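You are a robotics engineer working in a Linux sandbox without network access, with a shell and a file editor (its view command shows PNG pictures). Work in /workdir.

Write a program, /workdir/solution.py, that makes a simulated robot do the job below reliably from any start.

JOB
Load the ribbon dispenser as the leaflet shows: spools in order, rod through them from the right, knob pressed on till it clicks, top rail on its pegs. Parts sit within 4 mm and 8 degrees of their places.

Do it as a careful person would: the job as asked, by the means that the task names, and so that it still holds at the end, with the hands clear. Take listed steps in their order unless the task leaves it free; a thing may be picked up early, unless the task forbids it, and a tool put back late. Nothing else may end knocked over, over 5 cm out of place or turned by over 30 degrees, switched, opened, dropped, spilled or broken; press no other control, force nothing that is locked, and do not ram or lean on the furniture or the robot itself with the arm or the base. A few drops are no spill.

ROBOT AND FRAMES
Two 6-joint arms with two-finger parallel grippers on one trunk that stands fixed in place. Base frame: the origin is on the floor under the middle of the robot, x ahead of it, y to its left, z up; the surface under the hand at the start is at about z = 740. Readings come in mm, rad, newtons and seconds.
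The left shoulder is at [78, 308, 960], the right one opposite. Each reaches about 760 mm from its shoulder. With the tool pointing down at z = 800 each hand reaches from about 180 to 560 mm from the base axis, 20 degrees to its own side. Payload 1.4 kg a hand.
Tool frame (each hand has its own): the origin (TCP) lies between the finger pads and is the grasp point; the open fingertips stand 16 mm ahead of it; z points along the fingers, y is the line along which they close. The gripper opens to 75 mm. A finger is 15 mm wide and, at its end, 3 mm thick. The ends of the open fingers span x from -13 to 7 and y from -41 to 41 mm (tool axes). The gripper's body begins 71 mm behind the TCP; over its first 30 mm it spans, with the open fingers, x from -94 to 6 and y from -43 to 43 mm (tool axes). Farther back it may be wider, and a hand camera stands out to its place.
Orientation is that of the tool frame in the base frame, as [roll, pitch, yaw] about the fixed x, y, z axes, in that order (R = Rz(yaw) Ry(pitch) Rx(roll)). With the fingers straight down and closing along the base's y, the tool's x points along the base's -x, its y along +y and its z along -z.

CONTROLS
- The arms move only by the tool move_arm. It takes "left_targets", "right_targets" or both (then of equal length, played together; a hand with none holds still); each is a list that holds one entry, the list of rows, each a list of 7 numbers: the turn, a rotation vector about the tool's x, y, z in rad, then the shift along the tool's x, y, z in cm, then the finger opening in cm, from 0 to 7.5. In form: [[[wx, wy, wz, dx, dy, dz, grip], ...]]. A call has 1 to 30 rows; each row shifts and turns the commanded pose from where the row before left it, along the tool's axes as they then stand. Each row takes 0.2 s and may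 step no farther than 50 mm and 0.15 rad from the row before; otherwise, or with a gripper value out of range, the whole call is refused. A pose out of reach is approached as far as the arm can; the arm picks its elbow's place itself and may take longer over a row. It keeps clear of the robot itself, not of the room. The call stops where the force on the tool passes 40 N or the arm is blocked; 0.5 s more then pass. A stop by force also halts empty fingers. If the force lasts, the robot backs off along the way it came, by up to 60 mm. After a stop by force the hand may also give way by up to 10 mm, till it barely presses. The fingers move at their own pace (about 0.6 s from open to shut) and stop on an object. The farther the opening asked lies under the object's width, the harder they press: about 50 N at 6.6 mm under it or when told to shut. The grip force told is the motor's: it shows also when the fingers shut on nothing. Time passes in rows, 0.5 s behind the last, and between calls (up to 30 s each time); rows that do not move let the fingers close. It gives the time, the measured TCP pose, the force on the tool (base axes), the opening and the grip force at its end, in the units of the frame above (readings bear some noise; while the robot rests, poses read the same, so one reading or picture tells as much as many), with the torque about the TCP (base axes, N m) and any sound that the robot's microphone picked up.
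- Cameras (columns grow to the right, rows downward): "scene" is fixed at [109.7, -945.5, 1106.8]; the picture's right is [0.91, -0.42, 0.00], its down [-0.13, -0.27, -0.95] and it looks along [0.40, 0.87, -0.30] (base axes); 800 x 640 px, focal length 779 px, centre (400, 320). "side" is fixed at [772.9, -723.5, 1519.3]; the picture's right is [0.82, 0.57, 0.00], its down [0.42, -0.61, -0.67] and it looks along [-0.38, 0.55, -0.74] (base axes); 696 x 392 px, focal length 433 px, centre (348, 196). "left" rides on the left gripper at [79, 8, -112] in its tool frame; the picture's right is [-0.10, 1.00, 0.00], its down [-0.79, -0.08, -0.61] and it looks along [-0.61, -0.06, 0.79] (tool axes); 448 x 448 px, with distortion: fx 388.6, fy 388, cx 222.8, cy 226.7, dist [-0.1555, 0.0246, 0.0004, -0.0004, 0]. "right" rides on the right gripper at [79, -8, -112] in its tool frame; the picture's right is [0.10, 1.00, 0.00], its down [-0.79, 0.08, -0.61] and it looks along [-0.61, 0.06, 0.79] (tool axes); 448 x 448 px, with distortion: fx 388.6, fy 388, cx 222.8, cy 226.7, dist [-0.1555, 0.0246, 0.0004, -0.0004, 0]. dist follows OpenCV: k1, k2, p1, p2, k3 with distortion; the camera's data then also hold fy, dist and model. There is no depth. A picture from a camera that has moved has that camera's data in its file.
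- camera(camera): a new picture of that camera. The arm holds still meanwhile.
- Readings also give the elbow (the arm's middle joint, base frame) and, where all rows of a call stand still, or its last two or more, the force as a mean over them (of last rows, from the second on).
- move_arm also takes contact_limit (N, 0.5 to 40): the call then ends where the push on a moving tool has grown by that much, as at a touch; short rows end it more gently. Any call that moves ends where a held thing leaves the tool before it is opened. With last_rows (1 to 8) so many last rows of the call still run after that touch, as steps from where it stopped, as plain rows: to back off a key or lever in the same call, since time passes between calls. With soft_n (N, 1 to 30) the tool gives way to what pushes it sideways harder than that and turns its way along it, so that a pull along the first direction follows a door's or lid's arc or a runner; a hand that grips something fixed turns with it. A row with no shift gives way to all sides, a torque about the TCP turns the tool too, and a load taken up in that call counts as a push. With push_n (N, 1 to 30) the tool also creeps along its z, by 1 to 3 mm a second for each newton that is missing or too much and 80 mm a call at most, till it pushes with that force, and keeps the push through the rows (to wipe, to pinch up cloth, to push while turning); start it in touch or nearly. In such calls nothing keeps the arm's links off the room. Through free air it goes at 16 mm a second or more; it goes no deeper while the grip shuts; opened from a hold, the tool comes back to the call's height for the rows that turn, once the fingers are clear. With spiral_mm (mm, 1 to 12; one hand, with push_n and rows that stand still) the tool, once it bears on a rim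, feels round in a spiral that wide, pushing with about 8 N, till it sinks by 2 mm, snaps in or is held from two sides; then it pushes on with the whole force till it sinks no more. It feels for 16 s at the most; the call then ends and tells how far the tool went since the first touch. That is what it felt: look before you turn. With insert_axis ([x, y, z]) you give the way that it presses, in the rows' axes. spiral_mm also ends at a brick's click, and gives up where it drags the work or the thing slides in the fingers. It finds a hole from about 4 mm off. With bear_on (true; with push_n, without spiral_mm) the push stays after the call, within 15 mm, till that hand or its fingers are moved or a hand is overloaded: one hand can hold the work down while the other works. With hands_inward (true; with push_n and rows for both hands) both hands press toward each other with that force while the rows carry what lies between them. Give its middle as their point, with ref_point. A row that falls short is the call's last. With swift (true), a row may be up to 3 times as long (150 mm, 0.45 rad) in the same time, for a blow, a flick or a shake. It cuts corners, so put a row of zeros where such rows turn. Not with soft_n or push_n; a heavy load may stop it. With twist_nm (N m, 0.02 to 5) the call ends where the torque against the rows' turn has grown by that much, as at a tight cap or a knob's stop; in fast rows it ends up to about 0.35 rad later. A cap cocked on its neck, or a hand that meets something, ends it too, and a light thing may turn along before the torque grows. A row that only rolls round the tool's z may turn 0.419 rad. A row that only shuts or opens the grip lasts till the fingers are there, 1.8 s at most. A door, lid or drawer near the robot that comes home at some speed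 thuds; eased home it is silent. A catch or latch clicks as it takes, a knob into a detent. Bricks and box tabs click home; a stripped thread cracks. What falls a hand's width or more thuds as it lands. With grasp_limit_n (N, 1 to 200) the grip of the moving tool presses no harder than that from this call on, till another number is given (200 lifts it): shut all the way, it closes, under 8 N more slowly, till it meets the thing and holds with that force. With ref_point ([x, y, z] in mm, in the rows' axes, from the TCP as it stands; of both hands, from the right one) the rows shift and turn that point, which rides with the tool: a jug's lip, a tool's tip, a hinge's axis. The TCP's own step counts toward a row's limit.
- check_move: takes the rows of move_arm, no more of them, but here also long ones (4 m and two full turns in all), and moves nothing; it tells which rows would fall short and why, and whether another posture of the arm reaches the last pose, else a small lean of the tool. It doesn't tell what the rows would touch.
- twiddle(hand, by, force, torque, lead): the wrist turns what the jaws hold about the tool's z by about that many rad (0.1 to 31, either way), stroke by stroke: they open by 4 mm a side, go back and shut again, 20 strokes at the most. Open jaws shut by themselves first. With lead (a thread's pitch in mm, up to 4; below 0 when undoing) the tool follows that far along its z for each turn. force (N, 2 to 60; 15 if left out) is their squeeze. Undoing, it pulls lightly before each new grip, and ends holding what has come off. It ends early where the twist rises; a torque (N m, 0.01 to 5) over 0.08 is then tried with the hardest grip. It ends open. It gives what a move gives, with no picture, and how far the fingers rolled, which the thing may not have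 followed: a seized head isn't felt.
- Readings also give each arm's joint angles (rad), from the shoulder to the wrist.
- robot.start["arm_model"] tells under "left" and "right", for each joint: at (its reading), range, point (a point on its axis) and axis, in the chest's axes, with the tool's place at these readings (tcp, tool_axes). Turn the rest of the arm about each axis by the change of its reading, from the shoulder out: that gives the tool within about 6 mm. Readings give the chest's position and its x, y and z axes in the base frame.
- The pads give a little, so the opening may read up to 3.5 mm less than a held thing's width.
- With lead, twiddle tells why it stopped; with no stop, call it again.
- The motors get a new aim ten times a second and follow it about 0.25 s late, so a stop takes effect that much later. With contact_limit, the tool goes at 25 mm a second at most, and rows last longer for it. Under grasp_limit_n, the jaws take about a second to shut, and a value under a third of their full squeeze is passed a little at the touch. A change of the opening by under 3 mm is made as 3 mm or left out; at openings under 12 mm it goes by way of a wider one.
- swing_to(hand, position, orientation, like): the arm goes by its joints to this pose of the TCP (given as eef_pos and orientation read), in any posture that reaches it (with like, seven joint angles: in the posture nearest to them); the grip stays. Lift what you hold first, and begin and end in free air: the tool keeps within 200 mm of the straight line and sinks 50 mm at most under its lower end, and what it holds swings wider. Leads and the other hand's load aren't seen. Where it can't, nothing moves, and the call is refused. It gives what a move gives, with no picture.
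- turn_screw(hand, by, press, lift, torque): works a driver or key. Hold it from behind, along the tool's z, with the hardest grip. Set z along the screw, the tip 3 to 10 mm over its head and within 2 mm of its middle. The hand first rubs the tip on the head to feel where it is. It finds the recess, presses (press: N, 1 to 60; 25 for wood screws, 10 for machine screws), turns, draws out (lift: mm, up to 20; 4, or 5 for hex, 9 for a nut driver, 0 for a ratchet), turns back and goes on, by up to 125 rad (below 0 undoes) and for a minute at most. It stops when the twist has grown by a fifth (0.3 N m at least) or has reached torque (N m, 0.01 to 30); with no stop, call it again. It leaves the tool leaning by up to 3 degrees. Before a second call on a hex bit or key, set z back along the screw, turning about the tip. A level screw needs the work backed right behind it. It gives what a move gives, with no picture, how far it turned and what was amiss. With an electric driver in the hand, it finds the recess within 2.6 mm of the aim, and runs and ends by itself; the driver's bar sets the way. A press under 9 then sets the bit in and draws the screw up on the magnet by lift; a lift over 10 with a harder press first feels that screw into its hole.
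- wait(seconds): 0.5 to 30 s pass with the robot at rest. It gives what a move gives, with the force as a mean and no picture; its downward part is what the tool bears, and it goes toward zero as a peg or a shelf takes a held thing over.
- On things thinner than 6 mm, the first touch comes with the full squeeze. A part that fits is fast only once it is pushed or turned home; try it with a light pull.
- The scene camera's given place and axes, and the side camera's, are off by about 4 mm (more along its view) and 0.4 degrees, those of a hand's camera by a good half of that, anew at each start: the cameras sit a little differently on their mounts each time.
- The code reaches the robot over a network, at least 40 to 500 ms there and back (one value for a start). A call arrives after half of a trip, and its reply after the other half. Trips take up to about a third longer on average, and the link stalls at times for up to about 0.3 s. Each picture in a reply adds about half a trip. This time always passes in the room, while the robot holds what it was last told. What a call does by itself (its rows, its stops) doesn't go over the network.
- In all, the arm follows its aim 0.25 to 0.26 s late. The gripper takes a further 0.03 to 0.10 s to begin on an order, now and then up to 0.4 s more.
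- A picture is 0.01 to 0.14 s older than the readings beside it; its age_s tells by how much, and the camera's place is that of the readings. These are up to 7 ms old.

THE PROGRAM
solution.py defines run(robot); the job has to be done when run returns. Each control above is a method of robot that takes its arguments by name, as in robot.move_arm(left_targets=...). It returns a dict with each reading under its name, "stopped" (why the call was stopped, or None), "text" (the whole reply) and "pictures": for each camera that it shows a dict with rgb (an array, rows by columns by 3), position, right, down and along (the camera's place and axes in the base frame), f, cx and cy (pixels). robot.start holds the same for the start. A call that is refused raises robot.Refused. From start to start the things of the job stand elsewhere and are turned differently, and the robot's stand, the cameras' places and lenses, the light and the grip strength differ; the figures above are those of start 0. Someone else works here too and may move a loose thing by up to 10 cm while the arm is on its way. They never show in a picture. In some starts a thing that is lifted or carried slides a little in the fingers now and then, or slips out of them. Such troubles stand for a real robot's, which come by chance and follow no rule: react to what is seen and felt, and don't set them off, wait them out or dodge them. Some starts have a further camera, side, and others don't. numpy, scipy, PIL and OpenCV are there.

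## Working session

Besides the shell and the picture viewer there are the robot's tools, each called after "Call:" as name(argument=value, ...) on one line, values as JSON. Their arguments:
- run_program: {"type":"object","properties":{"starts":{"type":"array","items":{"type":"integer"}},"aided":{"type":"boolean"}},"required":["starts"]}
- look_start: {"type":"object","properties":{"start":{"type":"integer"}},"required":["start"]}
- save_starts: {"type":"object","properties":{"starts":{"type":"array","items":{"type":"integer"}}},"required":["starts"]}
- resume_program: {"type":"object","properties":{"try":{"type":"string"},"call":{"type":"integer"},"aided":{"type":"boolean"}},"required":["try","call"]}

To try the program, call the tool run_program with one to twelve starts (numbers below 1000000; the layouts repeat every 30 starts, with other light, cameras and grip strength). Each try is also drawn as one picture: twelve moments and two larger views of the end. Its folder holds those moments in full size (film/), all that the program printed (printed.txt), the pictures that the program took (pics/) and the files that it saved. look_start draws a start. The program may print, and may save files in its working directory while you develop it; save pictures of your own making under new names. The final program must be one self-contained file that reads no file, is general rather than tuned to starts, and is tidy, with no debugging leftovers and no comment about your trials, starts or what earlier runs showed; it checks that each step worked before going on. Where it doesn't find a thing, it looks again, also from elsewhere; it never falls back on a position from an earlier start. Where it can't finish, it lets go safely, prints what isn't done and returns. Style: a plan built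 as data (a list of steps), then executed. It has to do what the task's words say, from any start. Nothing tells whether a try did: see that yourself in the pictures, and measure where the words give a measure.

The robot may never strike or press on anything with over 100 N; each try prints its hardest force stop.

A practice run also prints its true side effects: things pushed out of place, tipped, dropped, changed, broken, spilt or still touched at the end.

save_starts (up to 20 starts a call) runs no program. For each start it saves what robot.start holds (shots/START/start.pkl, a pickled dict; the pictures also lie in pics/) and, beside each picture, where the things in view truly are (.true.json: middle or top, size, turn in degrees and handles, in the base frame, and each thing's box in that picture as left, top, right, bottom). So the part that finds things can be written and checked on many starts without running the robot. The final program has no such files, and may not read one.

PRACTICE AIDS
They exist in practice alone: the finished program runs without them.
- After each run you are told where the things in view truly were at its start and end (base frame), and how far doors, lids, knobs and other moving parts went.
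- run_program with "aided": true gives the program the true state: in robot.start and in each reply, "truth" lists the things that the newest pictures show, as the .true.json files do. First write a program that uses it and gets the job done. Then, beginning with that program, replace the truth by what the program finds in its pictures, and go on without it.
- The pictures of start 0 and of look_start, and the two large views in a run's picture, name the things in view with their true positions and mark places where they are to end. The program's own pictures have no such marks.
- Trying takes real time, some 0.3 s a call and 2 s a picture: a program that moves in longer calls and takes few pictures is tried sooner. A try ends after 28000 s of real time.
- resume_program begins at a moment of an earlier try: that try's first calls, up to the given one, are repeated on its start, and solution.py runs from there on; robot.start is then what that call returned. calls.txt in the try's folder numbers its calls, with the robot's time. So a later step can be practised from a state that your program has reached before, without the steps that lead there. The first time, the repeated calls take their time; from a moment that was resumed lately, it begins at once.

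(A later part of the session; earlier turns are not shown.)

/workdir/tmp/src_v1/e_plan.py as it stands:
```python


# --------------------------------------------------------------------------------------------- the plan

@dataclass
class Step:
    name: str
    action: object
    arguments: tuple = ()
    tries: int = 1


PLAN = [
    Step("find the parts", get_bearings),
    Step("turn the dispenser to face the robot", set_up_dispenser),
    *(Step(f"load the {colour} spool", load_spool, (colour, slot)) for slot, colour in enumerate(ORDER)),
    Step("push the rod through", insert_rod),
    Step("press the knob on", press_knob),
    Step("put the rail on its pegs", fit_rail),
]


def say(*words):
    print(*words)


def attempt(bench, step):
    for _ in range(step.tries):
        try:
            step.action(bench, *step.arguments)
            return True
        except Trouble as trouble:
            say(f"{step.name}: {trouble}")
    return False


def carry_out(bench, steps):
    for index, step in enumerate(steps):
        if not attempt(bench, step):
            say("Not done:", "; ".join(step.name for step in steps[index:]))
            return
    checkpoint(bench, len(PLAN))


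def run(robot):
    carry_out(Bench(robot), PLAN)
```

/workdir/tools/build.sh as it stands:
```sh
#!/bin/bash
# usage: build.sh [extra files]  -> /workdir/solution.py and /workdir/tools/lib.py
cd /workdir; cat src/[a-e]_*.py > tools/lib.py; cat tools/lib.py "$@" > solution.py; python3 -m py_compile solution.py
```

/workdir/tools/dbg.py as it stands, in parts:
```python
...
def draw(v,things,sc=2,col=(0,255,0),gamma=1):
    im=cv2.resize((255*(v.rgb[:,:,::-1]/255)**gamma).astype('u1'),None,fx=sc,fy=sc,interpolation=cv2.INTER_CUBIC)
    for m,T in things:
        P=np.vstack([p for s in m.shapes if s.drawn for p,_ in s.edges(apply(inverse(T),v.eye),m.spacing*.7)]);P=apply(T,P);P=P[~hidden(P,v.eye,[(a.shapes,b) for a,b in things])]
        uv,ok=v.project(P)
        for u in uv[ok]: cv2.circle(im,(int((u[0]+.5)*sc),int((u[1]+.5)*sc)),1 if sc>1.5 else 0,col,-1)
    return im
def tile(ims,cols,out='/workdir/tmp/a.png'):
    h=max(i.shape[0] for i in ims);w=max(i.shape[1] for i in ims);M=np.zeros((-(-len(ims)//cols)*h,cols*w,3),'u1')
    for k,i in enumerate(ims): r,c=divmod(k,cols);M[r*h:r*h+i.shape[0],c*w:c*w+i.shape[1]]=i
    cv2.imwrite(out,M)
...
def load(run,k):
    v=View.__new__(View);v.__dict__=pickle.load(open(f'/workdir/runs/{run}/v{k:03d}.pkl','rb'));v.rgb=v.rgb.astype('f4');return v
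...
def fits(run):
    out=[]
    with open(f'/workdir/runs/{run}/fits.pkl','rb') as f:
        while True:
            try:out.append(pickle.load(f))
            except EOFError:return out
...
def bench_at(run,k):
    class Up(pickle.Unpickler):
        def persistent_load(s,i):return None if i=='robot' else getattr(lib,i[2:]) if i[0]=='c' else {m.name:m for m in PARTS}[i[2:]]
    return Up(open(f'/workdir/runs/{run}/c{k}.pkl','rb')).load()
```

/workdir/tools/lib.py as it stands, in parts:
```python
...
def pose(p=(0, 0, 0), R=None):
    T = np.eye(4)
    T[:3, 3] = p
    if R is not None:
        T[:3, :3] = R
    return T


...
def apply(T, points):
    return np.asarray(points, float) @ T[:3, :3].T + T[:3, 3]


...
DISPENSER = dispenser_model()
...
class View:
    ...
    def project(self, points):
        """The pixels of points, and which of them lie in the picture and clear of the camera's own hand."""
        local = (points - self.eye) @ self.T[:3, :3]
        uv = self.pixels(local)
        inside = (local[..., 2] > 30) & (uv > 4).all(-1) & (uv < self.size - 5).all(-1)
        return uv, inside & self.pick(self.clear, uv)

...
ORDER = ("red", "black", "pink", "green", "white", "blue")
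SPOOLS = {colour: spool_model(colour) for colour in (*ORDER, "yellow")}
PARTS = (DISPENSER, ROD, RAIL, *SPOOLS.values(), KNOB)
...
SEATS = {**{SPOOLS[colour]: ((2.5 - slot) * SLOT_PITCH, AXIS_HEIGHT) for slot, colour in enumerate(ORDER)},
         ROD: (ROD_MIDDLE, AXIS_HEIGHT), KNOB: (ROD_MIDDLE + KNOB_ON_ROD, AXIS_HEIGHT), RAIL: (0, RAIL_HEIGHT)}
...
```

```bash
cd /workdir; cat src/c_arm.py; cat tools/dbg.py; cat tmp/stage.py
```

```text
# --------------------------------------------------------------------------------------------- the arms

OPEN = 75.0
SAFE_HEIGHT = 130.0
EASY_BEND = 0.65
STAND_FRONT, STAND_TOP = 173, 868
HAND_HULL = [(x, side * y, z) for side in (-1, 1) for x, y, z in (
    (7, 42, 16), (7, 52, -35), (7, 59, -55), (7, 66, -75), (-94, 62, -71), (96, 30, -99), (110, 30, -117))]
FRICTION = np.array([0.3, 0.8, 0.6, 0.46, 0.48, 0.45]) * DEG
STIFFNESS = np.array([80, 80, 80, 10.5, 10.5, 10.5]) * 1000.0
AS_MM = np.array([1, 1, 1, 200, 200, 200])


class Chain:
    """An arm's joints as the robot describes them, in the base frame."""

    def __init__(self, model, chest):
        self.used = np.linalg.norm(model["axis"], axis=1) > 0.5
        self.rest, self.range, points, axes = (np.array(model[key], float)[self.used]
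                                               for key in ("at", "range", "point", "axis"))
        self.points, self.axes = points + chest, unit(axes)
        self.tool = pose(np.add(model["tcp"], chest), turn(rotvec(np.transpose(model["tool_axes"]))))

    def forward(self, q):
        """The tool's pose, and how it moves with each joint."""
        T, points, axes = np.eye(4), [], []
        for point, axis, angle in zip(self.points, self.axes, q - self.rest):
            points.append(apply(T, point))
            axes.append(T[:3, :3] @ axis)
            R = turn(axis * angle)
            T = T @ pose(point - R @ point, R)
        T = T @ self.tool
        return T, np.c_[np.cross(axes, T[:3, 3] - points), axes].T


def solve_joints(forward, target, q, limits):
    """The joint angles near q at which forward gives the target, or None."""
    for _ in range(40):
        T, J = forward(q)
        error, J = gap(T, target) * AS_MM, J * AS_MM[:, None]
        if norm(error) < 0.02:
            return q
        step = np.linalg.solve(J.T @ J + 25 * np.eye(6), J.T @ error)
        q = np.clip(q + step * min(1, 0.5 / np.abs(step).max()), *limits.T)
    return None


class Calibration:
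    """Where a hand truly is for given joint angles: a Kalman filter that learns from the hand's pictures.

    Its state has six rows: the stand's offset, the joints' zeros, their sag, their slack, the tool's
    offset, and what is left over, which fades as the hand moves on.
    """
    LEFT_OVER = np.array([0.5, 0.5, 0.5, 0.002, 0.002, 0.002])

    def __init__(self, chain, board):
        self.chain, self.board = chain, board
        self.state = np.array([(0, 0, 4, 0, -DEG, 0), np.zeros(6), np.array([0, 0.6, -0.3, 1.1, 0.9, 0.1]) * DEG,
                               np.array([-0.1, 0, 0, 0, -0.1, -0.1]) * DEG, np.zeros(6), np.zeros(6)])
        doubt = np.r_[10, 10, 4, 0.007, 0.007, 0.02, [0.012] * 3, [0.04] * 3, [0.007] * 6, [0.0012] * 6,
                      1.5, 1.5, 1.5, 0.008, 0.008, 0.008, self.LEFT_OVER]
        self.covariance = np.diag(doubt ** 2)

    @property
    def slack(self):
        return self.state[3]

    def load(self, q):
        return -self.chain.forward(q)[1][2] / 400

    def forward(self, q):
        stand, zero, sag, _, tool, left_over = self.state
        T, J = self.chain.forward(q + zero + sag * self.load(q))
        frame = nudged(np.eye(4), stand) @ inverse(self.board)
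        return nudged(frame @ T @ nudged(np.eye(4), tool), left_over), np.kron(np.eye(2), frame[:3, :3]) @ J

    def sensitivity(self, q, way, eye):
        """How the pose of the hand's camera depends on the state."""
        T, J = self.forward(q)
        return carried(eye - T[:3, 3]) @ np.c_[carried(T[:3, 3]), J, J * self.load(q), J * way,
                                               np.kron(np.eye(2), T[:3, :3]), np.eye(6)]

    def fade(self, travel):
        kept = np.exp(-travel / 60)
        scale = np.r_[np.ones(30), [kept] * 6]
        self.state[5] *= kept
        self.covariance *= np.outer(scale, scale)
        self.covariance[30:, 30:] += np.diag(self.LEFT_OVER ** 2 * (1 - kept ** 2))

    def learn(self, view, q, way):
        """Corrects the view's pose and the state by the grid in the picture, if enough of it shows."""
        H, expected = self.sensitivity(q, way, view.eye), view.T
        before = H @ self.covariance @ H.T + np.diag(np.square(0.3 * self.LEFT_OVER))
        after = pose_from_grid(view, before)
        if after is not None:
            gain = self.covariance @ H.T @ np.linalg.inv(before)
            self.state += (gain @ gap(expected, view.T)).reshape(6, 6)
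            self.covariance -= gain @ (before - after) @ gain.T


class Arm:
    """One arm, steered by where its hand truly is."""

    def __init__(self, robot, name, board):
        self.robot, self.name, self.side = robot, name, 1 if name == "left" else -1
        self.chain = Chain(robot.start["arm_model"][name], robot.start["chest position"])
        self.calibration = Calibration(self.chain, board)
        self.motors, self.way, self.bias = self.chain.rest, np.zeros(6), np.zeros(6)
        self.sounds, self.shyness = [], 0.0
        self.read(robot.start)
        self.aim, self.goal, self.grip = self.told, self.joints, OPEN
        view = View(robot.start["pictures"][name])
        self.mount, self.mount_known = inverse(self.told) @ view.T, False
        self.check_mount(view)
        self.held, self.grasp, self.in_hand, self.way_out = None, None, np.eye(4), None

    def check_mount(self, view):
        if not self.mount_known and (mount := camera_mount(view, self.mount, self.opening)) is not None:
            self.mount, self.mount_known = mount, True

    def read(self, reply):
        """Takes in a reply; the motors' angles are refined by the told pose, which is read more finely."""
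        value = {key.removeprefix(self.name + "_"): item for key, item in reply.items()}
        self.opening, self.elbow = value["grip_width"], value["elbow"]
        self.sounds += [line for line in reply["text"].splitlines() if line.startswith("heard")]
        self.told = pose(value["eef_pos"], Rotation.from_euler("xyz", value["orientation"]).as_matrix())
        rough = np.array(value["joint angles"])[self.chain.used]
        T, J = self.chain.forward(rough)
        J = J * AS_MM[:, None]
        motors = rough + np.linalg.solve(J.T @ J + 100 * np.eye(6), J.T @ (gap(T, self.told) * AS_MM))
        self.calibration.fade(norm(J @ (motors - self.motors)) + 0.5)
        self.way = np.clip(self.way + (motors - self.motors) / (0.1 * DEG), -1, 1)
        self.motors = motors

    @property
    def joints(self):
        return self.motors + self.calibration.slack * self.way

    @property
    def T(self):
        return self.calibration.forward(self.joints)[0]

    def links(self):
        """Points along the arm from its foot to the gripper's body, in the board's frame."""
        joints = [*apply(inverse(self.calibration.board), [*self.chain.points[:2], self.elbow]),
                  *apply(self.T, [(-45, 0, -290), (-110, 0, -250), (-45, 0, -220), (-45, 0, -90)])]
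        return np.vstack([np.linspace(a, b, 8) for a, b in zip(joints, joints[1:])])

    def look(self):
        """A new picture from the hand's camera, placed in the board's frame."""
        self.read(self.robot.wait(seconds=0.5))
        view = View(self.robot.camera(camera=self.name)["pictures"][self.name])
        self.check_mount(view)
        view.T = self.T @ self.mount
        view.mask_hand(self.mount, self.opening)
        self.calibration.learn(view, self.joints, self.way)
        view.balance()
        return view

    def count_cells(self, views):
        """Puts the hand and its views right where the board's outline shows them to be whole grid cells off."""
        votes = sum(outline_votes(view, -CELLS).sum(1) for view in views) - 10 * CELLS.any(1)
        self.calibration.state[0, :3] += CELLS[votes.argmax()]
        for view in views:
            view.T = shifted(view.T, CELLS[votes.argmax()])

    def solve(self, target, near=None, margin=0.08):
        return solve_joints(self.calibration.forward, target, self.chain.rest if near is None else near,
                            self.chain.range + (margin, -margin))

    def reaches(self, *targets, bend=0.0):
        """Whether the hand gets to all the targets, its elbow bent that far, clear of the stand and the shoulders."""
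        for T in targets:
            if (q := self.solve(T)) is None or q[2] < bend:
                return False
            x, y, z = apply(self.chain.forward(q)[0], HAND_HULL).T
            front = np.select([z < STAND_TOP, np.abs(np.abs(y) - 300) < 75], [STAND_FRONT, 120], 60)
            if (x < front + self.shyness).any():
                return False
        return True

    def sees_its_tips(self):
        """Whether the line from the hand's camera to its fingertips passes clear of the robot's stand."""
        x, _, z = np.linspace(*apply(self.calibration.board @ self.T, [self.mount[:3, 3], 16 * Z]), 30).T
        return not ((x < STAND_FRONT) & (z < STAND_TOP)).any()

    def above(self, T, height):
        """T raised to the height, and drawn toward the shoulder as far as the reach asks."""
        T = shifted(T, max(height - T[2, 3], 0) * Z)
        inward = unit((apply(inverse(self.calibration.board), self.chain.points[0]) - T[:3, 3]) * (1, 1, 0))
        choices = (shifted(T, drawn * inward) for drawn in (0, 15, 30, -20, 50, -40, 80))
        return next((choice for choice in choices if self.solve(choice, margin=0.04) is not None), T)

    def line(self, target, step, q=None):
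        """Joint angles along the straight way to the target, at most step mm apart; from q or the last goal."""
        q = self.goal if q is None else q
        start, path = self.calibration.forward(q)[0], []
        whole = gap(start, target)
        for share in eased(max(norm(whole[:3]), norm(whole[3:]) * 300), step):
            q = self.solve(nudged(start, share * whole), q, margin=0.02)
            if q is None:
                raise Trouble(f"the {self.name} hand can't reach far enough")
            path.append(q)
        return path

    def lines(self, targets, step):
        path = [self.goal]
        for target in targets:
            path += self.line(target, step, path[-1])
        return path[1:]

    def swing(self, target, q):
        """Joint angles along the joints' own way from q to the target."""
        last = self.solve(target, margin=0.02)
        if last is None:
            raise Trouble(f"the {self.name} hand can't reach far enough")
        return [q + share * (last - q) for share in eased(400 * norm(last - q), 45)]

    def led(self, path):
        """Aims for the motors that lead each joint along the path by its friction, and then relax."""
        aims, lead = [], np.zeros(6)
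        for q in path + path[-1:]:
            lead = np.clip(lead + (q - self.goal) / (0.05 * DEG), -1, 1)
            aims.append(q + self.bias + (FRICTION - self.calibration.slack) * lead)
            self.goal = q
        return aims + [self.goal + self.bias]

    def shaken(self, path, strength):
        """Aims along the path with a tremor that keeps the joints from sticking and then dies away."""
        swings = np.r_[[strength] * (len(path) - 1), np.geomspace(strength, 1, 16), 0]
        swings *= (-1) ** np.arange(len(swings))[::-1]
        self.goal = path[-1]
        return [q + self.bias + swing * FRICTION * (1, 1, -1, 1, 1, 1)
                for q, swing in zip(path + path[-1:] * 16, swings)]

    def strained(self, point, last_force, force, rock=0.0):
        """Aims that lie so far beyond the joints that the hand, staying where it is, pushes at the point.

        At the full force the hand rocks round the point by the angle rock, so that nothing stays jammed.
        """
        T, J = self.calibration.forward(self.goal)
        J = carried(point - T[:3, 3]) @ J
        round_trip = [np.r_[0, 0, 0, np.cos(angle), 0, np.sin(angle)] * rock for angle in spread(0, 2 * np.pi, 0.6)]
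        steps = [(push, np.zeros(6)) for push in np.linspace(last_force, force, 10)]
        steps += [(force, step) for step in (*round_trip * bool(rock), *np.zeros((4, 6)))]
        return [self.goal + self.bias + J[:3].T @ push / STIFFNESS + np.linalg.solve(J, step)
                + (-1) ** k * FRICTION * (k < len(steps) - 2) for k, (push, step) in enumerate(steps)]

    def rows(self, aims):
        """Rows for move_arm, rounded as the robot rounds them so that its aim stays known."""
        rows = []
        for q in aims:
            start = self.aim
            whole = gap(start, self.chain.forward(q)[0])
            count = int(max(norm(whole[:3]) / 48, norm(whole[3:]) / 0.145)) + 1
            for k in range(count):
                step = inverse(self.aim) @ nudged(start, whole * (k + 1) / count)
                spin, shift = (rotvec(step[:3, :3]) / DEG).round(2) * DEG, step[:3, 3].round(1)
                self.aim = self.aim @ pose(shift, turn(spin))
                rows.append([*spin.tolist(), *(shift / 10).tolist(), self.grip / 10])
        return rows

    def route(self, target, height=SAFE_HEIGHT):
        """Aims that take the hand to the target, over the top of all that stands on the board."""
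        path = self.line(self.above(self.calibration.forward(self.goal)[0], height), 30)
        over = self.above(target, height)
        try:
            path += self.line(over, 45, path[-1])
        except Trouble:
            path += self.swing(over, path[-1])
        return self.led(path + self.line(target, 30, path[-1]))

    def go(self, target, height=SAFE_HEIGHT):
        play({self: self.route(target, height)})
        self.check_arrival()

    def move(self, *targets, step=25.0):
        """Goes straight from one target to the next."""
        play({self: self.led(self.lines(targets, step))})

    def check_arrival(self):
        miss = distance(self.T, self.calibration.forward(self.goal)[0])
        if miss > 15:
            raise Trouble(f"the {self.name} hand stopped {miss:.0f} mm short of its aim")

    def ease(self, *targets, step=1.5, strength=2.3):
        """Goes slowly from one target to the next, trembling, so that what it holds can find its way."""
        play({self: self.shaken(self.lines(targets, step), strength)})
        self.way = np.zeros(6)

    def settle(self, target, within=1.5):
        """Comes to rest at a near target in free air, as close as the joints allow."""
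        for _ in range(5):
            self.ease(target, step=6.0, strength=2.8)
            short = np.clip(self.goal - self.joints, -0.4 * DEG, 0.4 * DEG)
            self.bias = np.clip(self.bias + 0.3 * short, -0.6 * DEG, 0.6 * DEG)
            if norm(gap(self.T, target) * (1, 1, 0.6, 80, 80, 80)) < within:
                break

    def aim_anew(self):
        """After a move that fell short, makes the place where the hand is the one that it is aimed at."""
        angles = Rotation.from_matrix(self.told[:3, :3]).as_euler("xyz")
        self.aim, self.goal = self.told, self.joints
        with suppress(self.robot.Refused):
            self.read(self.robot.swing_to(hand=self.name, position=self.aim[:3, 3].tolist(),
                                          orientation=angles.tolist()))

    def set_grip(self, opening, **options):
        self.grip = opening
        call({self: [[0] * 6 + [opening / 10]] * 2}, **options)


def eased(length, step):
    """Shares of a way, at most step mm apart, that start and end gently."""
    count = int(np.ceil(1.5 * length / step + 0.01))
    times = np.arange(1, count + 1) / count
    return times * times * (3 - 2 * times)


def call(rows, **options):
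    """One call of move_arm with the rows of one arm or of both."""
    robot = next(iter(rows)).robot
    try:
        reply = robot.move_arm(**{f"{arm.name}_targets": [part] for arm, part in rows.items()}, **options)
    except robot.Refused as refusal:
        faults = [Trouble(f"the move was refused: {refusal}")]
    else:
        for arm in rows:
            arm.read(reply)
        lines = reply["text"].splitlines()
        faults = [FellShort(line) for line in lines if "out of reach" in line]
        for arm in rows:
            arm.shyness += 5 * any(line.startswith(arm.name) and "robot's body" in line for line in lines)
        faults += [Trouble(line) for line in lines if "leant on" in line]
        faults += [Trouble(reply["stopped"])] if reply["stopped"] else []
    if faults:
        for arm in rows:
            arm.aim_anew()
        raise faults[-1]


def play(aims):
    """Sends one arm or both together through their motors' aims."""
    rows = {arm: arm.rows(part) for arm, part in aims.items()}
    count = max(map(len, rows.values()), default=0)
    rows = {arm: part + [[0] * 6 + [arm.grip / 10]] * (count - len(part)) for arm, part in rows.items()}
    for first in range(0, count, 30):
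        call({arm: part[first:first + 30] for arm, part in rows.items()})


def hand_pose(place, yaw, tilt=0.0, lean=0.0):
    """Fingers down, with the camera looking along yaw; tilt swings them that way, lean to the left of it."""
    return pose(place, turn(Z * yaw) @ turn(X * lean) @ turn(Y * (np.pi - tilt)))


def tip_pose(place, yaw, tilt=0.0):
    """The hand's pose that has the middle of its fingertips at the place."""
    return hand_pose(place, yaw, tilt) @ pose((-0.4, 0, -16))


def view_pose(spot, reach, yaw, tilt=0.0, lean=0.0):
    """The hand's pose from which its camera sees the spot that far away, clear of the fingers."""
    return hand_pose(spot, yaw, tilt, lean) @ pose((0.39 * reach - 79, 0, 112 - 0.92 * reach))


def sight(arm, spot, reach, yaws):
    """A pose that the arm gets to from which its camera sees the spot, looking along one of the yaws (degrees)."""
    for aside in (0, 30, -30, 60, -60):
        for tilt, lean in ((10, 0), (20, 0), (0, 0), (15, 15), (15, -15), (-10, 0), (30, 0), (30, 30), (30, -30)):
            for yaw in yaws:
                T = view_pose(spot, reach, (yaw + aside) * DEG, tilt * DEG, lean * DEG)
                if arm.reaches(T):
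                    return T
    raise Trouble(f"the {arm.name} hand can't get its camera where it should look")


def go_near(targets):
    """Takes one hand or both to poses in free air, where it is no matter if they fall a little short."""
    with suppress(FellShort):
        play({arm: arm.route(T) for arm, T in targets.items()})
from lib import *
import pickle,json,glob,sys,time
np.set_printoptions(precision=2,suppress=True,linewidth=170)
def draw(v,things,sc=2,col=(0,255,0),gamma=1):
    im=cv2.resize((255*(v.rgb[:,:,::-1]/255)**gamma).astype('u1'),None,fx=sc,fy=sc,interpolation=cv2.INTER_CUBIC)
    for m,T in things:
        P=np.vstack([p for s in m.shapes if s.drawn for p,_ in s.edges(apply(inverse(T),v.eye),m.spacing*.7)]);P=apply(T,P);P=P[~hidden(P,v.eye,[(a.shapes,b) for a,b in things])]
        uv,ok=v.project(P)
        for u in uv[ok]: cv2.circle(im,(int((u[0]+.5)*sc),int((u[1]+.5)*sc)),1 if sc>1.5 else 0,col,-1)
    return im
def tile(ims,cols,out='/workdir/tmp/a.png'):
    h=max(i.shape[0] for i in ims);w=max(i.shape[1] for i in ims);M=np.zeros((-(-len(ims)//cols)*h,cols*w,3),'u1')
    for k,i in enumerate(ims): r,c=divmod(k,cols);M[r*h:r*h+i.shape[0],c*w:c*w+i.shape[1]]=i
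    cv2.imwrite(out,M)
def read_pose(r,h): return pose(r[h+'_eef_pos'],Rotation.from_euler('xyz',r[h+'_orientation']).as_matrix())
def tpose(t,z=None):
    T=flat_pose(*t['centre'],np.radians(t['yaw']+90))
    if z is not None:T[2,3]=z
    return T
def shot(s):
    st=pickle.load(open(f'/workdir/shots/{s}/start.pkl','rb'));th={}
    for f in glob.glob(f'/workdir/shots/{s}/pics/*.true.json'):
        for t in json.load(open(f))['things']:th[t['name']]=t
    return st,th
U=np.array([1,1,1,57.3,57.3,57.3])
def load(run,k):
    v=View.__new__(View);v.__dict__=pickle.load(open(f'/workdir/runs/{run}/v{k:03d}.pkl','rb'));v.rgb=v.rgb.astype('f4');return v
def truth(run):
    th={t['name']:t for t in pickle.load(open(f'/workdir/runs/{run}/truth.pkl','rb'))};B=tpose(th['grey project board'],746)
    return {k:inverse(B)@tpose(t,746 if k=='ribbon dispenser' else None) for k,t in th.items()}
def fits(run):
    out=[]
    with open(f'/workdir/runs/{run}/fits.pkl','rb') as f:
        while True:
            try:out.append(pickle.load(f))
            except EOFError:return out
def show(run,ks,cols=4,sc=1,gamma=1):
    F=fits(run);M={m.name:m for m in PARTS};ims=[]
    for k in ks:
        v=load(run,k);th={n:T for n,vs,T,_,_ in F if k in vs};im=draw(v,[(M[n],T) for n,T in th.items()],sc,gamma=gamma)
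        if v.tag=='scene':im=cv2.resize(im,None,fx=.56,fy=.56,interpolation=cv2.INTER_AREA)
        else:im=np.ascontiguousarray(im[::-1,::-1])
        cv2.putText(im,str(k),(4,18),0,.6,(0,255,255),2);ims.append(im)
    tile(ims,cols)
import lib,io
def bench_at(run,k):
    class Up(pickle.Unpickler):
        def persistent_load(s,i):return None if i=='robot' else getattr(lib,i[2:]) if i[0]=='c' else {m.name:m for m in PARTS}[i[2:]]
    return Up(open(f'/workdir/runs/{run}/c{k}.pkl','rb')).load()

import random
STAGE={}
_sgrip=grip
def grip(bench,arm,model,grasp):
    _sgrip(bench,arm,model,grasp)
    if 'plan' not in STAGE:
        rng=random.Random(str(bench.board[:2,3].round(3)))
        def when(top):return rng.randint(4,30) if rng.random()<.65 else rng.randint(30,top)
        STAGE['plan']={ROD:when(260),rng.choice([KNOB,RAIL]):when(110),SPOOLS[rng.choice(ORDER)]:when(80)}
        log('STAGED',{m.name:k for m,k in STAGE['plan'].items()})
    arm.slip=STAGE['plan'].pop(model,None)
_scall=call
def call(rows,**o):
    for arm in rows:
        if arm.held and not o and getattr(arm,'slip',None) is not None:
            n=len(rows[arm]);k=arm.slip
            if k>=n:arm.slip-=n;continue
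            arm.slip=None;wide=min(arm.opening+7,75)/10
            part={a:[list(x) for x in (r+[[0]*6+[r[-1][6]]]*3)[:min(k+3,30)]] for a,r in rows.items()}
            for x in part[arm][min(k,27):]:x[6]=wide
            name=arm.held.name;where=(arm.T@arm.in_hand)[:3,3]
            try:
                _scall(part);_scall({arm:[[0]*6+[wide]]*3});_scall({arm:[[0]*7]*2})
            except Trouble:pass
            for a in rows:a.aim_anew()
            raise Trouble('STAGED slip of %s, hand at %s, opening %.0f'%(name,arm.T[:3,3].round(),arm.opening))
    return _scall(rows,**o)
```

```bash
cd /workdir; cat src/z_debug.py; cat tools/ed.py; ls runs | tail -30
```

```text
import pickle,traceback,base64,zlib,io,time
np.set_printoptions(precision=2,suppress=True,linewidth=170)
U=np.array([1,1,1,57.3,57.3,57.3])
SAVED=[];NOW=[0,0];RESUME=None
def log(*a):
    with open('log.txt','a') as f: print('%d/%.0f'%tuple(NOW),*[('%.2f'%x if isinstance(x,float) else x) for x in a],file=f)
class Proxy:
    def __init__(s,r):s.r=r;s.start=r.start;s.Refused=r.Refused
    def __getattr__(s,n):
        def f(**k):
            NOW[0]+=1;r=getattr(s.r,n)(**k);NOW[1]=r.get('time',NOW[1]);note_truth(r)
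            if n!='camera':
                for l in r['text'].split('\n'):
                    if not l.startswith(('stops so far','time','left_','right_','chest','head pan','left joints','right joints')):log('  TEXT',l)
                if r.get('stopped'):log('  STOPPED',r['stopped'])
            return r
        return f
def keep(v,tag=''):
    pickle.dump(dict(v.__dict__,maps={},rgb=v.rgb.astype('u1'),tag=tag,fits=None),open('v%03d.pkl'%len(SAVED),'wb'));v.k=len(SAVED);SAVED.append(tag)
_read=Arm.read
def read(self,r):_read(self,r);self.force=np.array(r[self.name+'_force'])
Arm.read=read
_pfg=pose_from_grid
def pose_from_grid(v,c):
    r=_pfg(v,c);v.on_grid=r is not None;return r
_look=Arm.look
def look(self):
    b=self.T;t=self.told;v=_look(self);v.hand=self.T;v.opening=self.opening;v.mount=self.mount;keep(v,self.name)
    log(' look',v.k,self.name,v.on_grid,(gap(b,self.T)*U).round(1),'creep %.1f'%norm(gap(t,self.told)[:3]),'at',self.T[:3,3].round(),'grip',self.opening);return v
Arm.look=look
_scene=Bench.scene
def scene(self):
    v=_scene(self);keep(v,'scene');log(' scene',v.k);return v
Bench.scene=scene
_measure=measure;DEPTH=[0]
def record(m,views,f):
    with open('fits.pkl','ab') as o:pickle.dump((m.name,[v.k for v in views],f.T,f.support,f.merit),o)
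def measure(m,views,guess,*a,**o):
    f=_measure(m,views,guess,*a,**o)
    if not DEPTH[0]:log('  fit',m.name,(gap(guess,f.T)*U).round(1),'sup',f.support,'merit',float(f.merit),'n',f.points);record(m,views,f)
    return f
_find=find
def find(m,views,*a,**o):
    DEPTH[0]+=1;f=_find(m,views,*a,**o);DEPTH[0]-=1
    log('  FIND',m.name,f.T[:3,3].round(1),'yaw',float(yaw_of(f.T)/DEG),'pitch',float(np.arcsin(f.T[2,1])/DEG),'sup',f.support,'merit',float(f.merit));record(m,views,f);return f
_tinit=Trouble.__init__
def tinit(self,*a):_tinit(self,*a);self.logged=False
Trouble.__init__=tinit
CLASSES={c.__name__:c for c in(Bench,Arm,Chain,Calibration,Grasp)}
class Pk(pickle.Pickler):
    def persistent_id(s,o):
        if isinstance(o,Proxy):return 'robot'
        if isinstance(o,Model):return 'm:'+o.name
        if isinstance(o,type) and o.__name__ in CLASSES:return 'c:'+o.__name__
def unpk(b,robot):
    class Up(pickle.Unpickler):
        def persistent_load(s,i):return robot if i=='robot' else CLASSES[i[2:]] if i[0]=='c' else {m.name:m for m in PARTS}[i[2:]]
    return Up(io.BytesIO(b)).load()
def checkpoint(bench,k):
    with open('c%d.pkl'%k,'wb') as f:Pk(f).dump(bench)
    open('c%d.txt'%k,'w').write(str(NOW[0]))
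_attempt=attempt
_ease=Arm.ease
_play=play
def play(aims):
    t=_play(aims)
    with open('moves.txt','a') as f:
        for a in aims:print(NOW[0],a.name,len(aims[a]),(gap(a.calibration.forward(a.goal)[0],a.T)*U).round(1),'F',a.force,file=f)
    return t
def ease(self,*ts,**o):
    _ease(self,*ts,**o);target=ts[-1];a=len(ts)
    with open('ease.txt','a') as f:print(NOW[0],self.name,a,o,(gap(target,self.T)*U).round(1),'q',((self.joints-self.goal)/DEG).round(2),'bias',(self.bias/DEG).round(2),file=f)
Arm.ease=ease
def attempt(bench,step):
    k=PLAN.index(step);checkpoint(bench,k);log('STEP',k,step.name,'real %.0f'%(time.time()-T0));return _attempt(bench,step)
_print=print
def print(*a,**o):
    if o:return _print(*a,**o)
    log('SAY',*a);_print(str(NOW[0]),*[str(x)[:110] for x in a])
_in=in_dispenser
def in_dispenser(b,arm,y=0.0):
    p=_in(b,arm,y);log('  at',arm.held and arm.held.name,y,p,arm.force);return p
def _wrap(name):
    f=globals()[name]
    def g(*a,**o):
        log(' >',name,*[x.name for x in a if hasattr(x,'name')]);return f(*a,**o)
    globals()[name]=g
for _n in('lay_ready','free_hands','grip','put_down','recover','carry_plan'):_wrap(_n)
_run=run;T0=time.time()
def run(robot):
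    robot=Proxy(robot)
    if RESUME is None:_run(robot)
    else:
        k,NOW[0],data=RESUME;bench=unpk(zlib.decompress(base64.b64decode(data)),robot);carry_out(bench,PLAN[k:])
    log('END real %.0f'%(time.time()-T0))
TRUE={}
def note_truth(r):
    for t in r.get('truth') or []:
        TRUE[t['name']]=t
        pickle.dump((NOW[0],t),open('truths.pkl','ab'))
def sub(f,a,b):
    f='/workdir/src/'+{'a':'a_geometry.py','b':'b_vision.py','c':'c_arm.py','d':'d_job.py','e':'e_plan.py','z':'z_debug.py'}[f]
    s=open(f).read();assert s.count(a)==1,(f,a,s.count(a));open(f,'w').write(s.replace(a,b))
def put(f,start,end,text):
    """replace from the line starting with `start` up to (not including) the line starting with `end` (None = EOF)"""
    f='/workdir/src/'+{'a':'a_geometry.py','b':'b_vision.py','c':'c_arm.py','d':'d_job.py','e':'e_plan.py','z':'z_debug.py'}[f]
    s=open(f).read();assert s.count('\n'+start)==1,(f,start,s.count('\n'+start));i=s.index('\n'+start)+1
    j=len(s) if end is None else s.index('\n'+end,i)+1
    open(f,'w').write(s[:i]+text+s[j:])
031_start66
031_start67
031_start68
031_start69
031_start70
032_start113
033_start203
033_start233
033_start71
033_start72
033_start73
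033_start74
033_start76
033_start77
033_start78
033_start79
033_start81
033_start99
034_start1020
034_start1022
034_start1023
034_start1025
034_start1028
034_start1029
034_start1032
034_start1033
034_start1037
034_start1041
034_start1043
034_start1046
```

```bash
cd /workdir; for s in 1020 1029 1043 1023 1037 1041 1032; do echo == $s; cat runs/034_start$s/printed.txt | cut -c1-150; done; cat tools/lg.sh; ls runs/034_start1020 | grep -v '^v[0-9]' | tr '\n' ' '
```

```text
== 1020
82 load the red spool: STAGED slip of red spool, hand at [-25. 140. 109.], opening 1
277 load the blue spool: the blue spool doesn't sit in its place
322 load the blue spool: the blue spool doesn't show in the hand
402 push the rod through: STAGED slip of rod, hand at [ -17. -256.   47.], opening 0
493 press the knob on: STAGED slip of knob, hand at [-32. 208.  52.], opening 0
== 1029
107 load the pink spool: STAGED slip of pink spool, hand at [-84.  71. 108.], opening 0
203 load the white spool: the white spool doesn't sit in its place
274 load the blue spool: the blue spool doesn't sit in its place
312 load the blue spool: the blue spool doesn't show between the fingers
348 load the blue spool: the blue spool doesn't show between the fingers
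380 load the blue spool: the blue spool isn't where it was seen
416 load the blue spool: the blue spool doesn't show between the fingers
423 Not done: load the blue spool; lay the knob ready; push the rod through; press the knob on; centre the rod; put the rail
== 1043
175 load the blue spool: STAGED slip of blue spool, hand at [ 34. -87. 112.], opening 0
212 load the blue spool: the blue spool doesn't show between the fingers
244 load the blue spool: the blue spool isn't where it was seen
280 load the blue spool: the blue spool doesn't show between the fingers
337 load the blue spool: the blue spool has swung round in the fingers
348 Not done: load the blue spool; lay the knob ready; push the rod through; press the knob on; centre the rod; put the rail
== 1023
103 load the pink spool: STAGED slip of pink spool, hand at [-98.  -3. 109.], opening 0
140 load the pink spool: the pink spool doesn't show between the fingers
176 load the pink spool: the pink spool doesn't show between the fingers
212 load the pink spool: the pink spool doesn't show between the fingers
248 load the pink spool: the pink spool doesn't show between the fingers
255 Not done: load the pink spool; load the green spool; load the white spool; load the blue spool; lay the knob ready; push
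== 1037
106 load the pink spool: STAGED slip of pink spool, hand at [ 36. -16. 106.], opening 0
269 push the rod through: STAGED slip of rod, hand at [  44. -267.   52.], opening 0
311 push the rod through: the dispenser isn't where it was seen
363 push the rod through: can't find the dispenser
412 push the rod through: can't find the dispenser
461 push the rod through: can't find the dispenser
468 Not done: push the rod through; press the knob on; centre the rod; put the rail on its pegs; check the whole
== 1041
56 load the red spool: STAGED slip of red spool, hand at [ 36. 192. 129.], opening 0
261 push the rod through: STAGED slip of rod, hand at [ -38. -129.   43.], opening 21
367 press the knob on: the knob doesn't click
462 press the knob on: the knob doesn't click
557 press the knob on: the knob doesn't click
629 press the knob on: the knob doesn't click
682 press the knob on: the knob doesn't show between the fingers
689 Not done: press the knob on; centre the rod; put the rail on its pegs; check the whole
== 1032
170 load the blue spool: STAGED slip of blue spool, hand at [-48. -11. 133.], opening 0
235 push the rod through: STAGED slip of rod, hand at [ -15. -349.  130.], opening 0
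331 press the knob on: STAGED slip of knob, hand at [-89.  85.  57.], opening 20
377 press the knob on: the left hand stopped 42 mm short of its aim
420 press the knob on: the left hand stopped 44 mm short of its aim
472 press the knob on: the knob doesn't show between the fingers
#!/bin/bash
# lg.sh RUN from to : log lines between calls, without survey looks
awk -F/ -v a=$2 -v b=$3 '$1>=a && $1<=b' /workdir/runs/$1/log.txt | sed -e 's/creep [0-9.]* //; s/\(look [0-9]* [a-z]*\) True/\1/; s/  */ /g; s/\/[0-9]*//' | awk '/> recover/{s=1} /scene/{if(s)s=2} /look/{if(s==1)next; s=0} {if(s==2 && /fit/ && $(NF-4)>0.7)next; print}' | cut -c1-130
c0.pkl c0.txt c1.pkl c1.txt c10.pkl c10.txt c11.pkl c11.txt c12.pkl c12.txt c13.pkl c13.txt c14.pkl c14.txt c2.pkl c2.txt c3.pkl c3.txt c4.pkl c4.txt c5.pkl c5.txt c6.pkl c6.txt c7.pkl c7.txt c8.pkl c8.txt c9.pkl c9.txt calls.txt ease.txt film film.png fits.pkl log.txt moves.txt pics printed.txt solution.py 
```

```bash
cd /workdir; awk '/STEP 8/,/STEP 9/' runs/034_start1029/log.txt | grep -v TEXT | cut -c1-170 | head -70
```

```text
231/560 STEP 8 load the blue spool real 1163
235/572  look 59 left True [ 0.5  0.2  0.3 -0.  -0.  -0. ] creep 0.3 at [ 96. 253. 105.] grip 75.10
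235/572   fit blue spool [-0.1 -0.1 -0.2 -0.  -0.  -0. ] sup 0.88 merit 0.65 n 188
235/572  > grip left blue spool
241/588  look 60 left True [ 0.4  0.4  0.  -0.  -0.1 -0. ] creep 0.3 at [ 95. 232.  35.] grip 75.10
241/588   fit blue spool [-0.1 -0.5 -0.3  0.  -0.  -0.1] sup 0.92 merit 0.88 n 173
245/596  look 61 left True [0.3 0.3 0.  0.  0.  0.1] creep 0.1 at [-85.   3. 113.] grip 49.00
245/596   fit blue spool [ 0.  -0.6 -0.1  0.4 -0.   0.1] sup 0.97 merit 0.93 n 147
245/596   fit dispenser [-0.1 -0.3 -0.1  0.1 -0.   0.1] sup 0.94 merit 0.37 n 62
245/596   fit dispenser [-0.1 -0.3 -0.1  0.1 -0.   0.1] sup 0.94 merit 0.37 n 62
255/640   at blue spool 0.00 [  6.   -90.27  92.63] [-0.1  0.6 10.8]
259/649  look 62 left True [ 0.1  1.  -0.3 -0.   0.   0. ] creep 0.3 at [-87.   8.  97.] grip 49.00
259/649   fit blue spool [ 0.   0.1  0.1 -0.3  0.  -0. ] sup 0.97 merit 0.94 n 147
259/649   fit dispenser [-1.8 -3.8 -0.   0.  -0.1  1.8] sup 0.91 merit 0.42 n 57
259/649   fit dispenser [-1.8 -3.8 -0.   0.  -0.1  1.8] sup 0.91 merit 0.42 n 57
269/694   at blue spool 0.00 [ -0.51 -65.96  46.14] [-4.2  5.3 -0.3]
274/704  look 63 left True [-0.4  0.7 -0.3 -0.  -0.1 -0. ] creep 0.3 at [-83.  -5.  96.] grip 65.00
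274/704   fit dispenser [ 0.3 -0.  -0.1  0.2 -0.  -0.1] sup 0.96 merit 0.44 n 81
274/704   fit dispenser [ 0.3 -0.  -0.1  0.2 -0.  -0.1] sup 0.96 merit 0.44 n 81
274/704   fit blue spool [-1.   3.7 -0.1 -0.   0.  -2. ] sup 0.48 merit 0.17 n 85
274/704 SAY load the blue spool: the blue spool doesn't sit in its place
274/704  > recover load the blue spool
274/704  > free_hands
284/724  look 64 left True [ 0.1  0.1 -0.5  0.   0.  -0. ] creep 0.1 at [-70. 386. 153.] grip 75.10
286/726  look 65 right True [-0.2  0.4 -0.2 -0.  -0.   0. ] creep 0.0 at [-137. -320.  153.] grip 72.70
289/732  look 66 left True [ 0.   0.5  0.2 -0.  -0.1  0.1] creep 0.0 at [  5. 300. 157.] grip 75.10
291/733  look 67 right True [-0.2  0.3 -0.  -0.  -0.   0. ] creep 0.0 at [   4. -301.  154.] grip 72.70
294/740  look 68 left True [-0.2  0.1 -0.4 -0.1  0.1 -0.1] creep 0.3 at [ 51. 256. 157.] grip 75.10
296/741  look 69 right True [ 0.1  0.8  0.1  0.  -0.   0. ] creep 0.2 at [  49. -256.  154.] grip 72.70
299/745  look 70 left True [-0.1  0.4 -0.2  0.1  0.1  0.1] creep 0.7 at [  0. 137. 137.] grip 75.10
301/747  look 71 right True [ 0.   0.4  0.2 -0.1 -0.   0. ] creep 0.2 at [  -1. -113.  153.] grip 72.70
302/747  scene 72
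302/747   fit dispenser [-0.2  0.1 -0.1  0.1  0.1  0.2] sup 0.82 merit 0.62 n 1556
302/747   fit rod [ 0.1 -0.1 -0.1  0.   0.   0. ] sup 0.88 merit 0.76 n 736
302/747   fit rail [ 0.  -0.1 -0.1  0.1 -0.   0. ] sup 0.83 merit 0.75 n 878
302/747   fit blue spool [-2.3  2.4 -0.  -0.  -0.   3.7] sup 0.73 merit 0.31 n 124
302/747   fit yellow spool [-0.  -0.1 -0.  -0.1 -0.  -0. ] sup 0.79 merit 0.70 n 572
302/747   fit knob [-0.  -0.1 -0.1 -0.   0.  -0.3] sup 0.83 merit 0.74 n 193
306/758  look 73 left True [-0.4 -0.   0.3 -0.1 -0.  -0. ] creep 0.3 at [-90.  17. 114.] grip 75.10
306/758   fit blue spool [ 0.4  0.9 -0.   0.  -0.  -6.2] sup 0.57 merit 0.25 n 88
306/758   FIND blue spool [ -86.2 -101.6   16.3] yaw 68.09 pitch 77.07 sup 1.00 merit 0.02
306/758   FIND blue spool [-88.7 -18.1  53.6] yaw -6.91 pitch -0.84 sup 0.47 merit 0.12
306/758  > grip left blue spool
312/777  look 74 left True [-0.1  0.1 -0.2 -0.  -0.   0. ] creep 0.3 at [-85.  -1.  46.] grip 75.10
312/777   fit blue spool [ 0.1  5.4 -0.  -0.  -0.   4.3] sup 0.51 merit 0.25 n 76
312/777 SAY load the blue spool: the blue spool doesn't show between the fingers
312/777  > recover load the blue spool
312/777  > free_hands
322/798  look 75 left True [ 0.1  0.4 -0.2 -0.  -0.  -0. ] creep 0.1 at [-70. 385. 154.] grip 75.10
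324/799  look 76 right True [-0.5 -0.1  0.   0.   0.  -0.1] creep 0.1 at [-137. -320.  154.] grip 72.70
327/805  look 77 left True [ 0.2  0.4  0.3 -0.  -0.   0. ] creep 0.1 at [  5. 300. 156.] grip 75.10
329/807  look 78 right True [-0.5  0.2 -0.1 -0.1  0.  -0.1] creep 0.0 at [   4. -302.  155.] grip 72.70
332/813  look 79 left True [-0.6 -0.8 -0.2  0.1  0.2 -0.2] creep 0.4 at [ 51. 254. 156.] grip 75.10
334/815  look 80 right True [ 0.   0.   0.2 -0.  -0.1 -0. ] creep 0.2 at [  51. -256.  154.] grip 72.70
337/819  look 81 left True [-0.2  0.3 -0.2  0.1 -0.   0.1] creep 0.1 at [  2. 136. 140.] grip 75.10
339/820  look 82 right True [ 0.3 -0.1 -0.1  0.  -0.  -0. ] creep 0.1 at [  -1. -111.  153.] grip 72.70
340/820  scene 83
340/820   fit dispenser [-0.  -0.  -0.   0.1  0.1  0. ] sup 0.83 merit 0.62 n 1544
340/820   fit rod [ 0.   0.  -0.2  0.   0.   0.1] sup 0.88 merit 0.76 n 749
340/820   fit rail [-0.  -0.1 -0.1  0.1 -0.1  0. ] sup 0.80 merit 0.72 n 881
340/820   fit blue spool [-0.3 -0.2 -0.  -0.  -0.   4.3] sup 0.76 merit 0.32 n 151
340/820   fit yellow spool [ 0.1  0.   0.1 -0.  -0.   0.1] sup 0.81 merit 0.71 n 577
340/820   fit knob [-0.  -0.  -0.  -0.  -0.   1.5] sup 0.90 merit 0.79 n 193
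344/832  look 84 left True [-0.7 -0.   0.4 -0.1  0.  -0.1] creep 0.2 at [-89.  19. 115.] grip 75.10
344/832   fit blue spool [ 0.3  0.2 -0.   0.   0.  -3.5] sup 0.60 merit 0.23 n 88
344/832   FIND blue spool [-90.8 -75.9  27.6] yaw 90.14 pitch 0.00 sup 1.00 merit 0.02
344/832   FIND blue spool [-78.7 -16.3  49.7] yaw -169.11 pitch 32.62 sup 0.47 merit 0.15
344/832  > grip left blue spool
348/842  look 85 left True [ 0.3  0.3  0.  -0.1 -0.   0. ] creep 0.1 at [-85.  -1.  49.] grip 75.10
348/842   fit blue spool [ 0.4  6.4 -0.1 -0.  -0.   4.6] sup 0.54 merit 0.35 n 76
```

```bash
cd /workdir/tools; ./build.sh >/dev/null; cat > /tmp/v1.py <<'E'
from dbg import *
run='034_start1029';F=fits(run);M={m.name:m for m in PARTS}
ims=[]
for k in (63,70,71,74):
    v=load(run,k)
    b=bench_at(run,8);D=[T for n,vs,T,_,_ in F if n=='dispenser' and 63 in vs][-1]
    th=[(DISPENSER,D)]+[(SPOOLS[c],D@pose((0,*SEATS[SPOOLS[c]]))) for c in ORDER]
    uv=v.project(apply(D,np.array([0,-55,45.])))[0]
    for things in ([],th):
        im=draw(v,things,3);x,y=(uv*3).astype(int);x=np.clip(x,230,im.shape[1]-230);y=np.clip(y,230,im.shape[0]-230)
        ims.append(np.ascontiguousarray(im[y-230:y+230,x-230:x+230][::-1,::-1]))
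tile(ims,4)
E
PYTHONPATH=.:$PYTHONPATH python3 /tmp/v1.py
```

```text
(no output)
```

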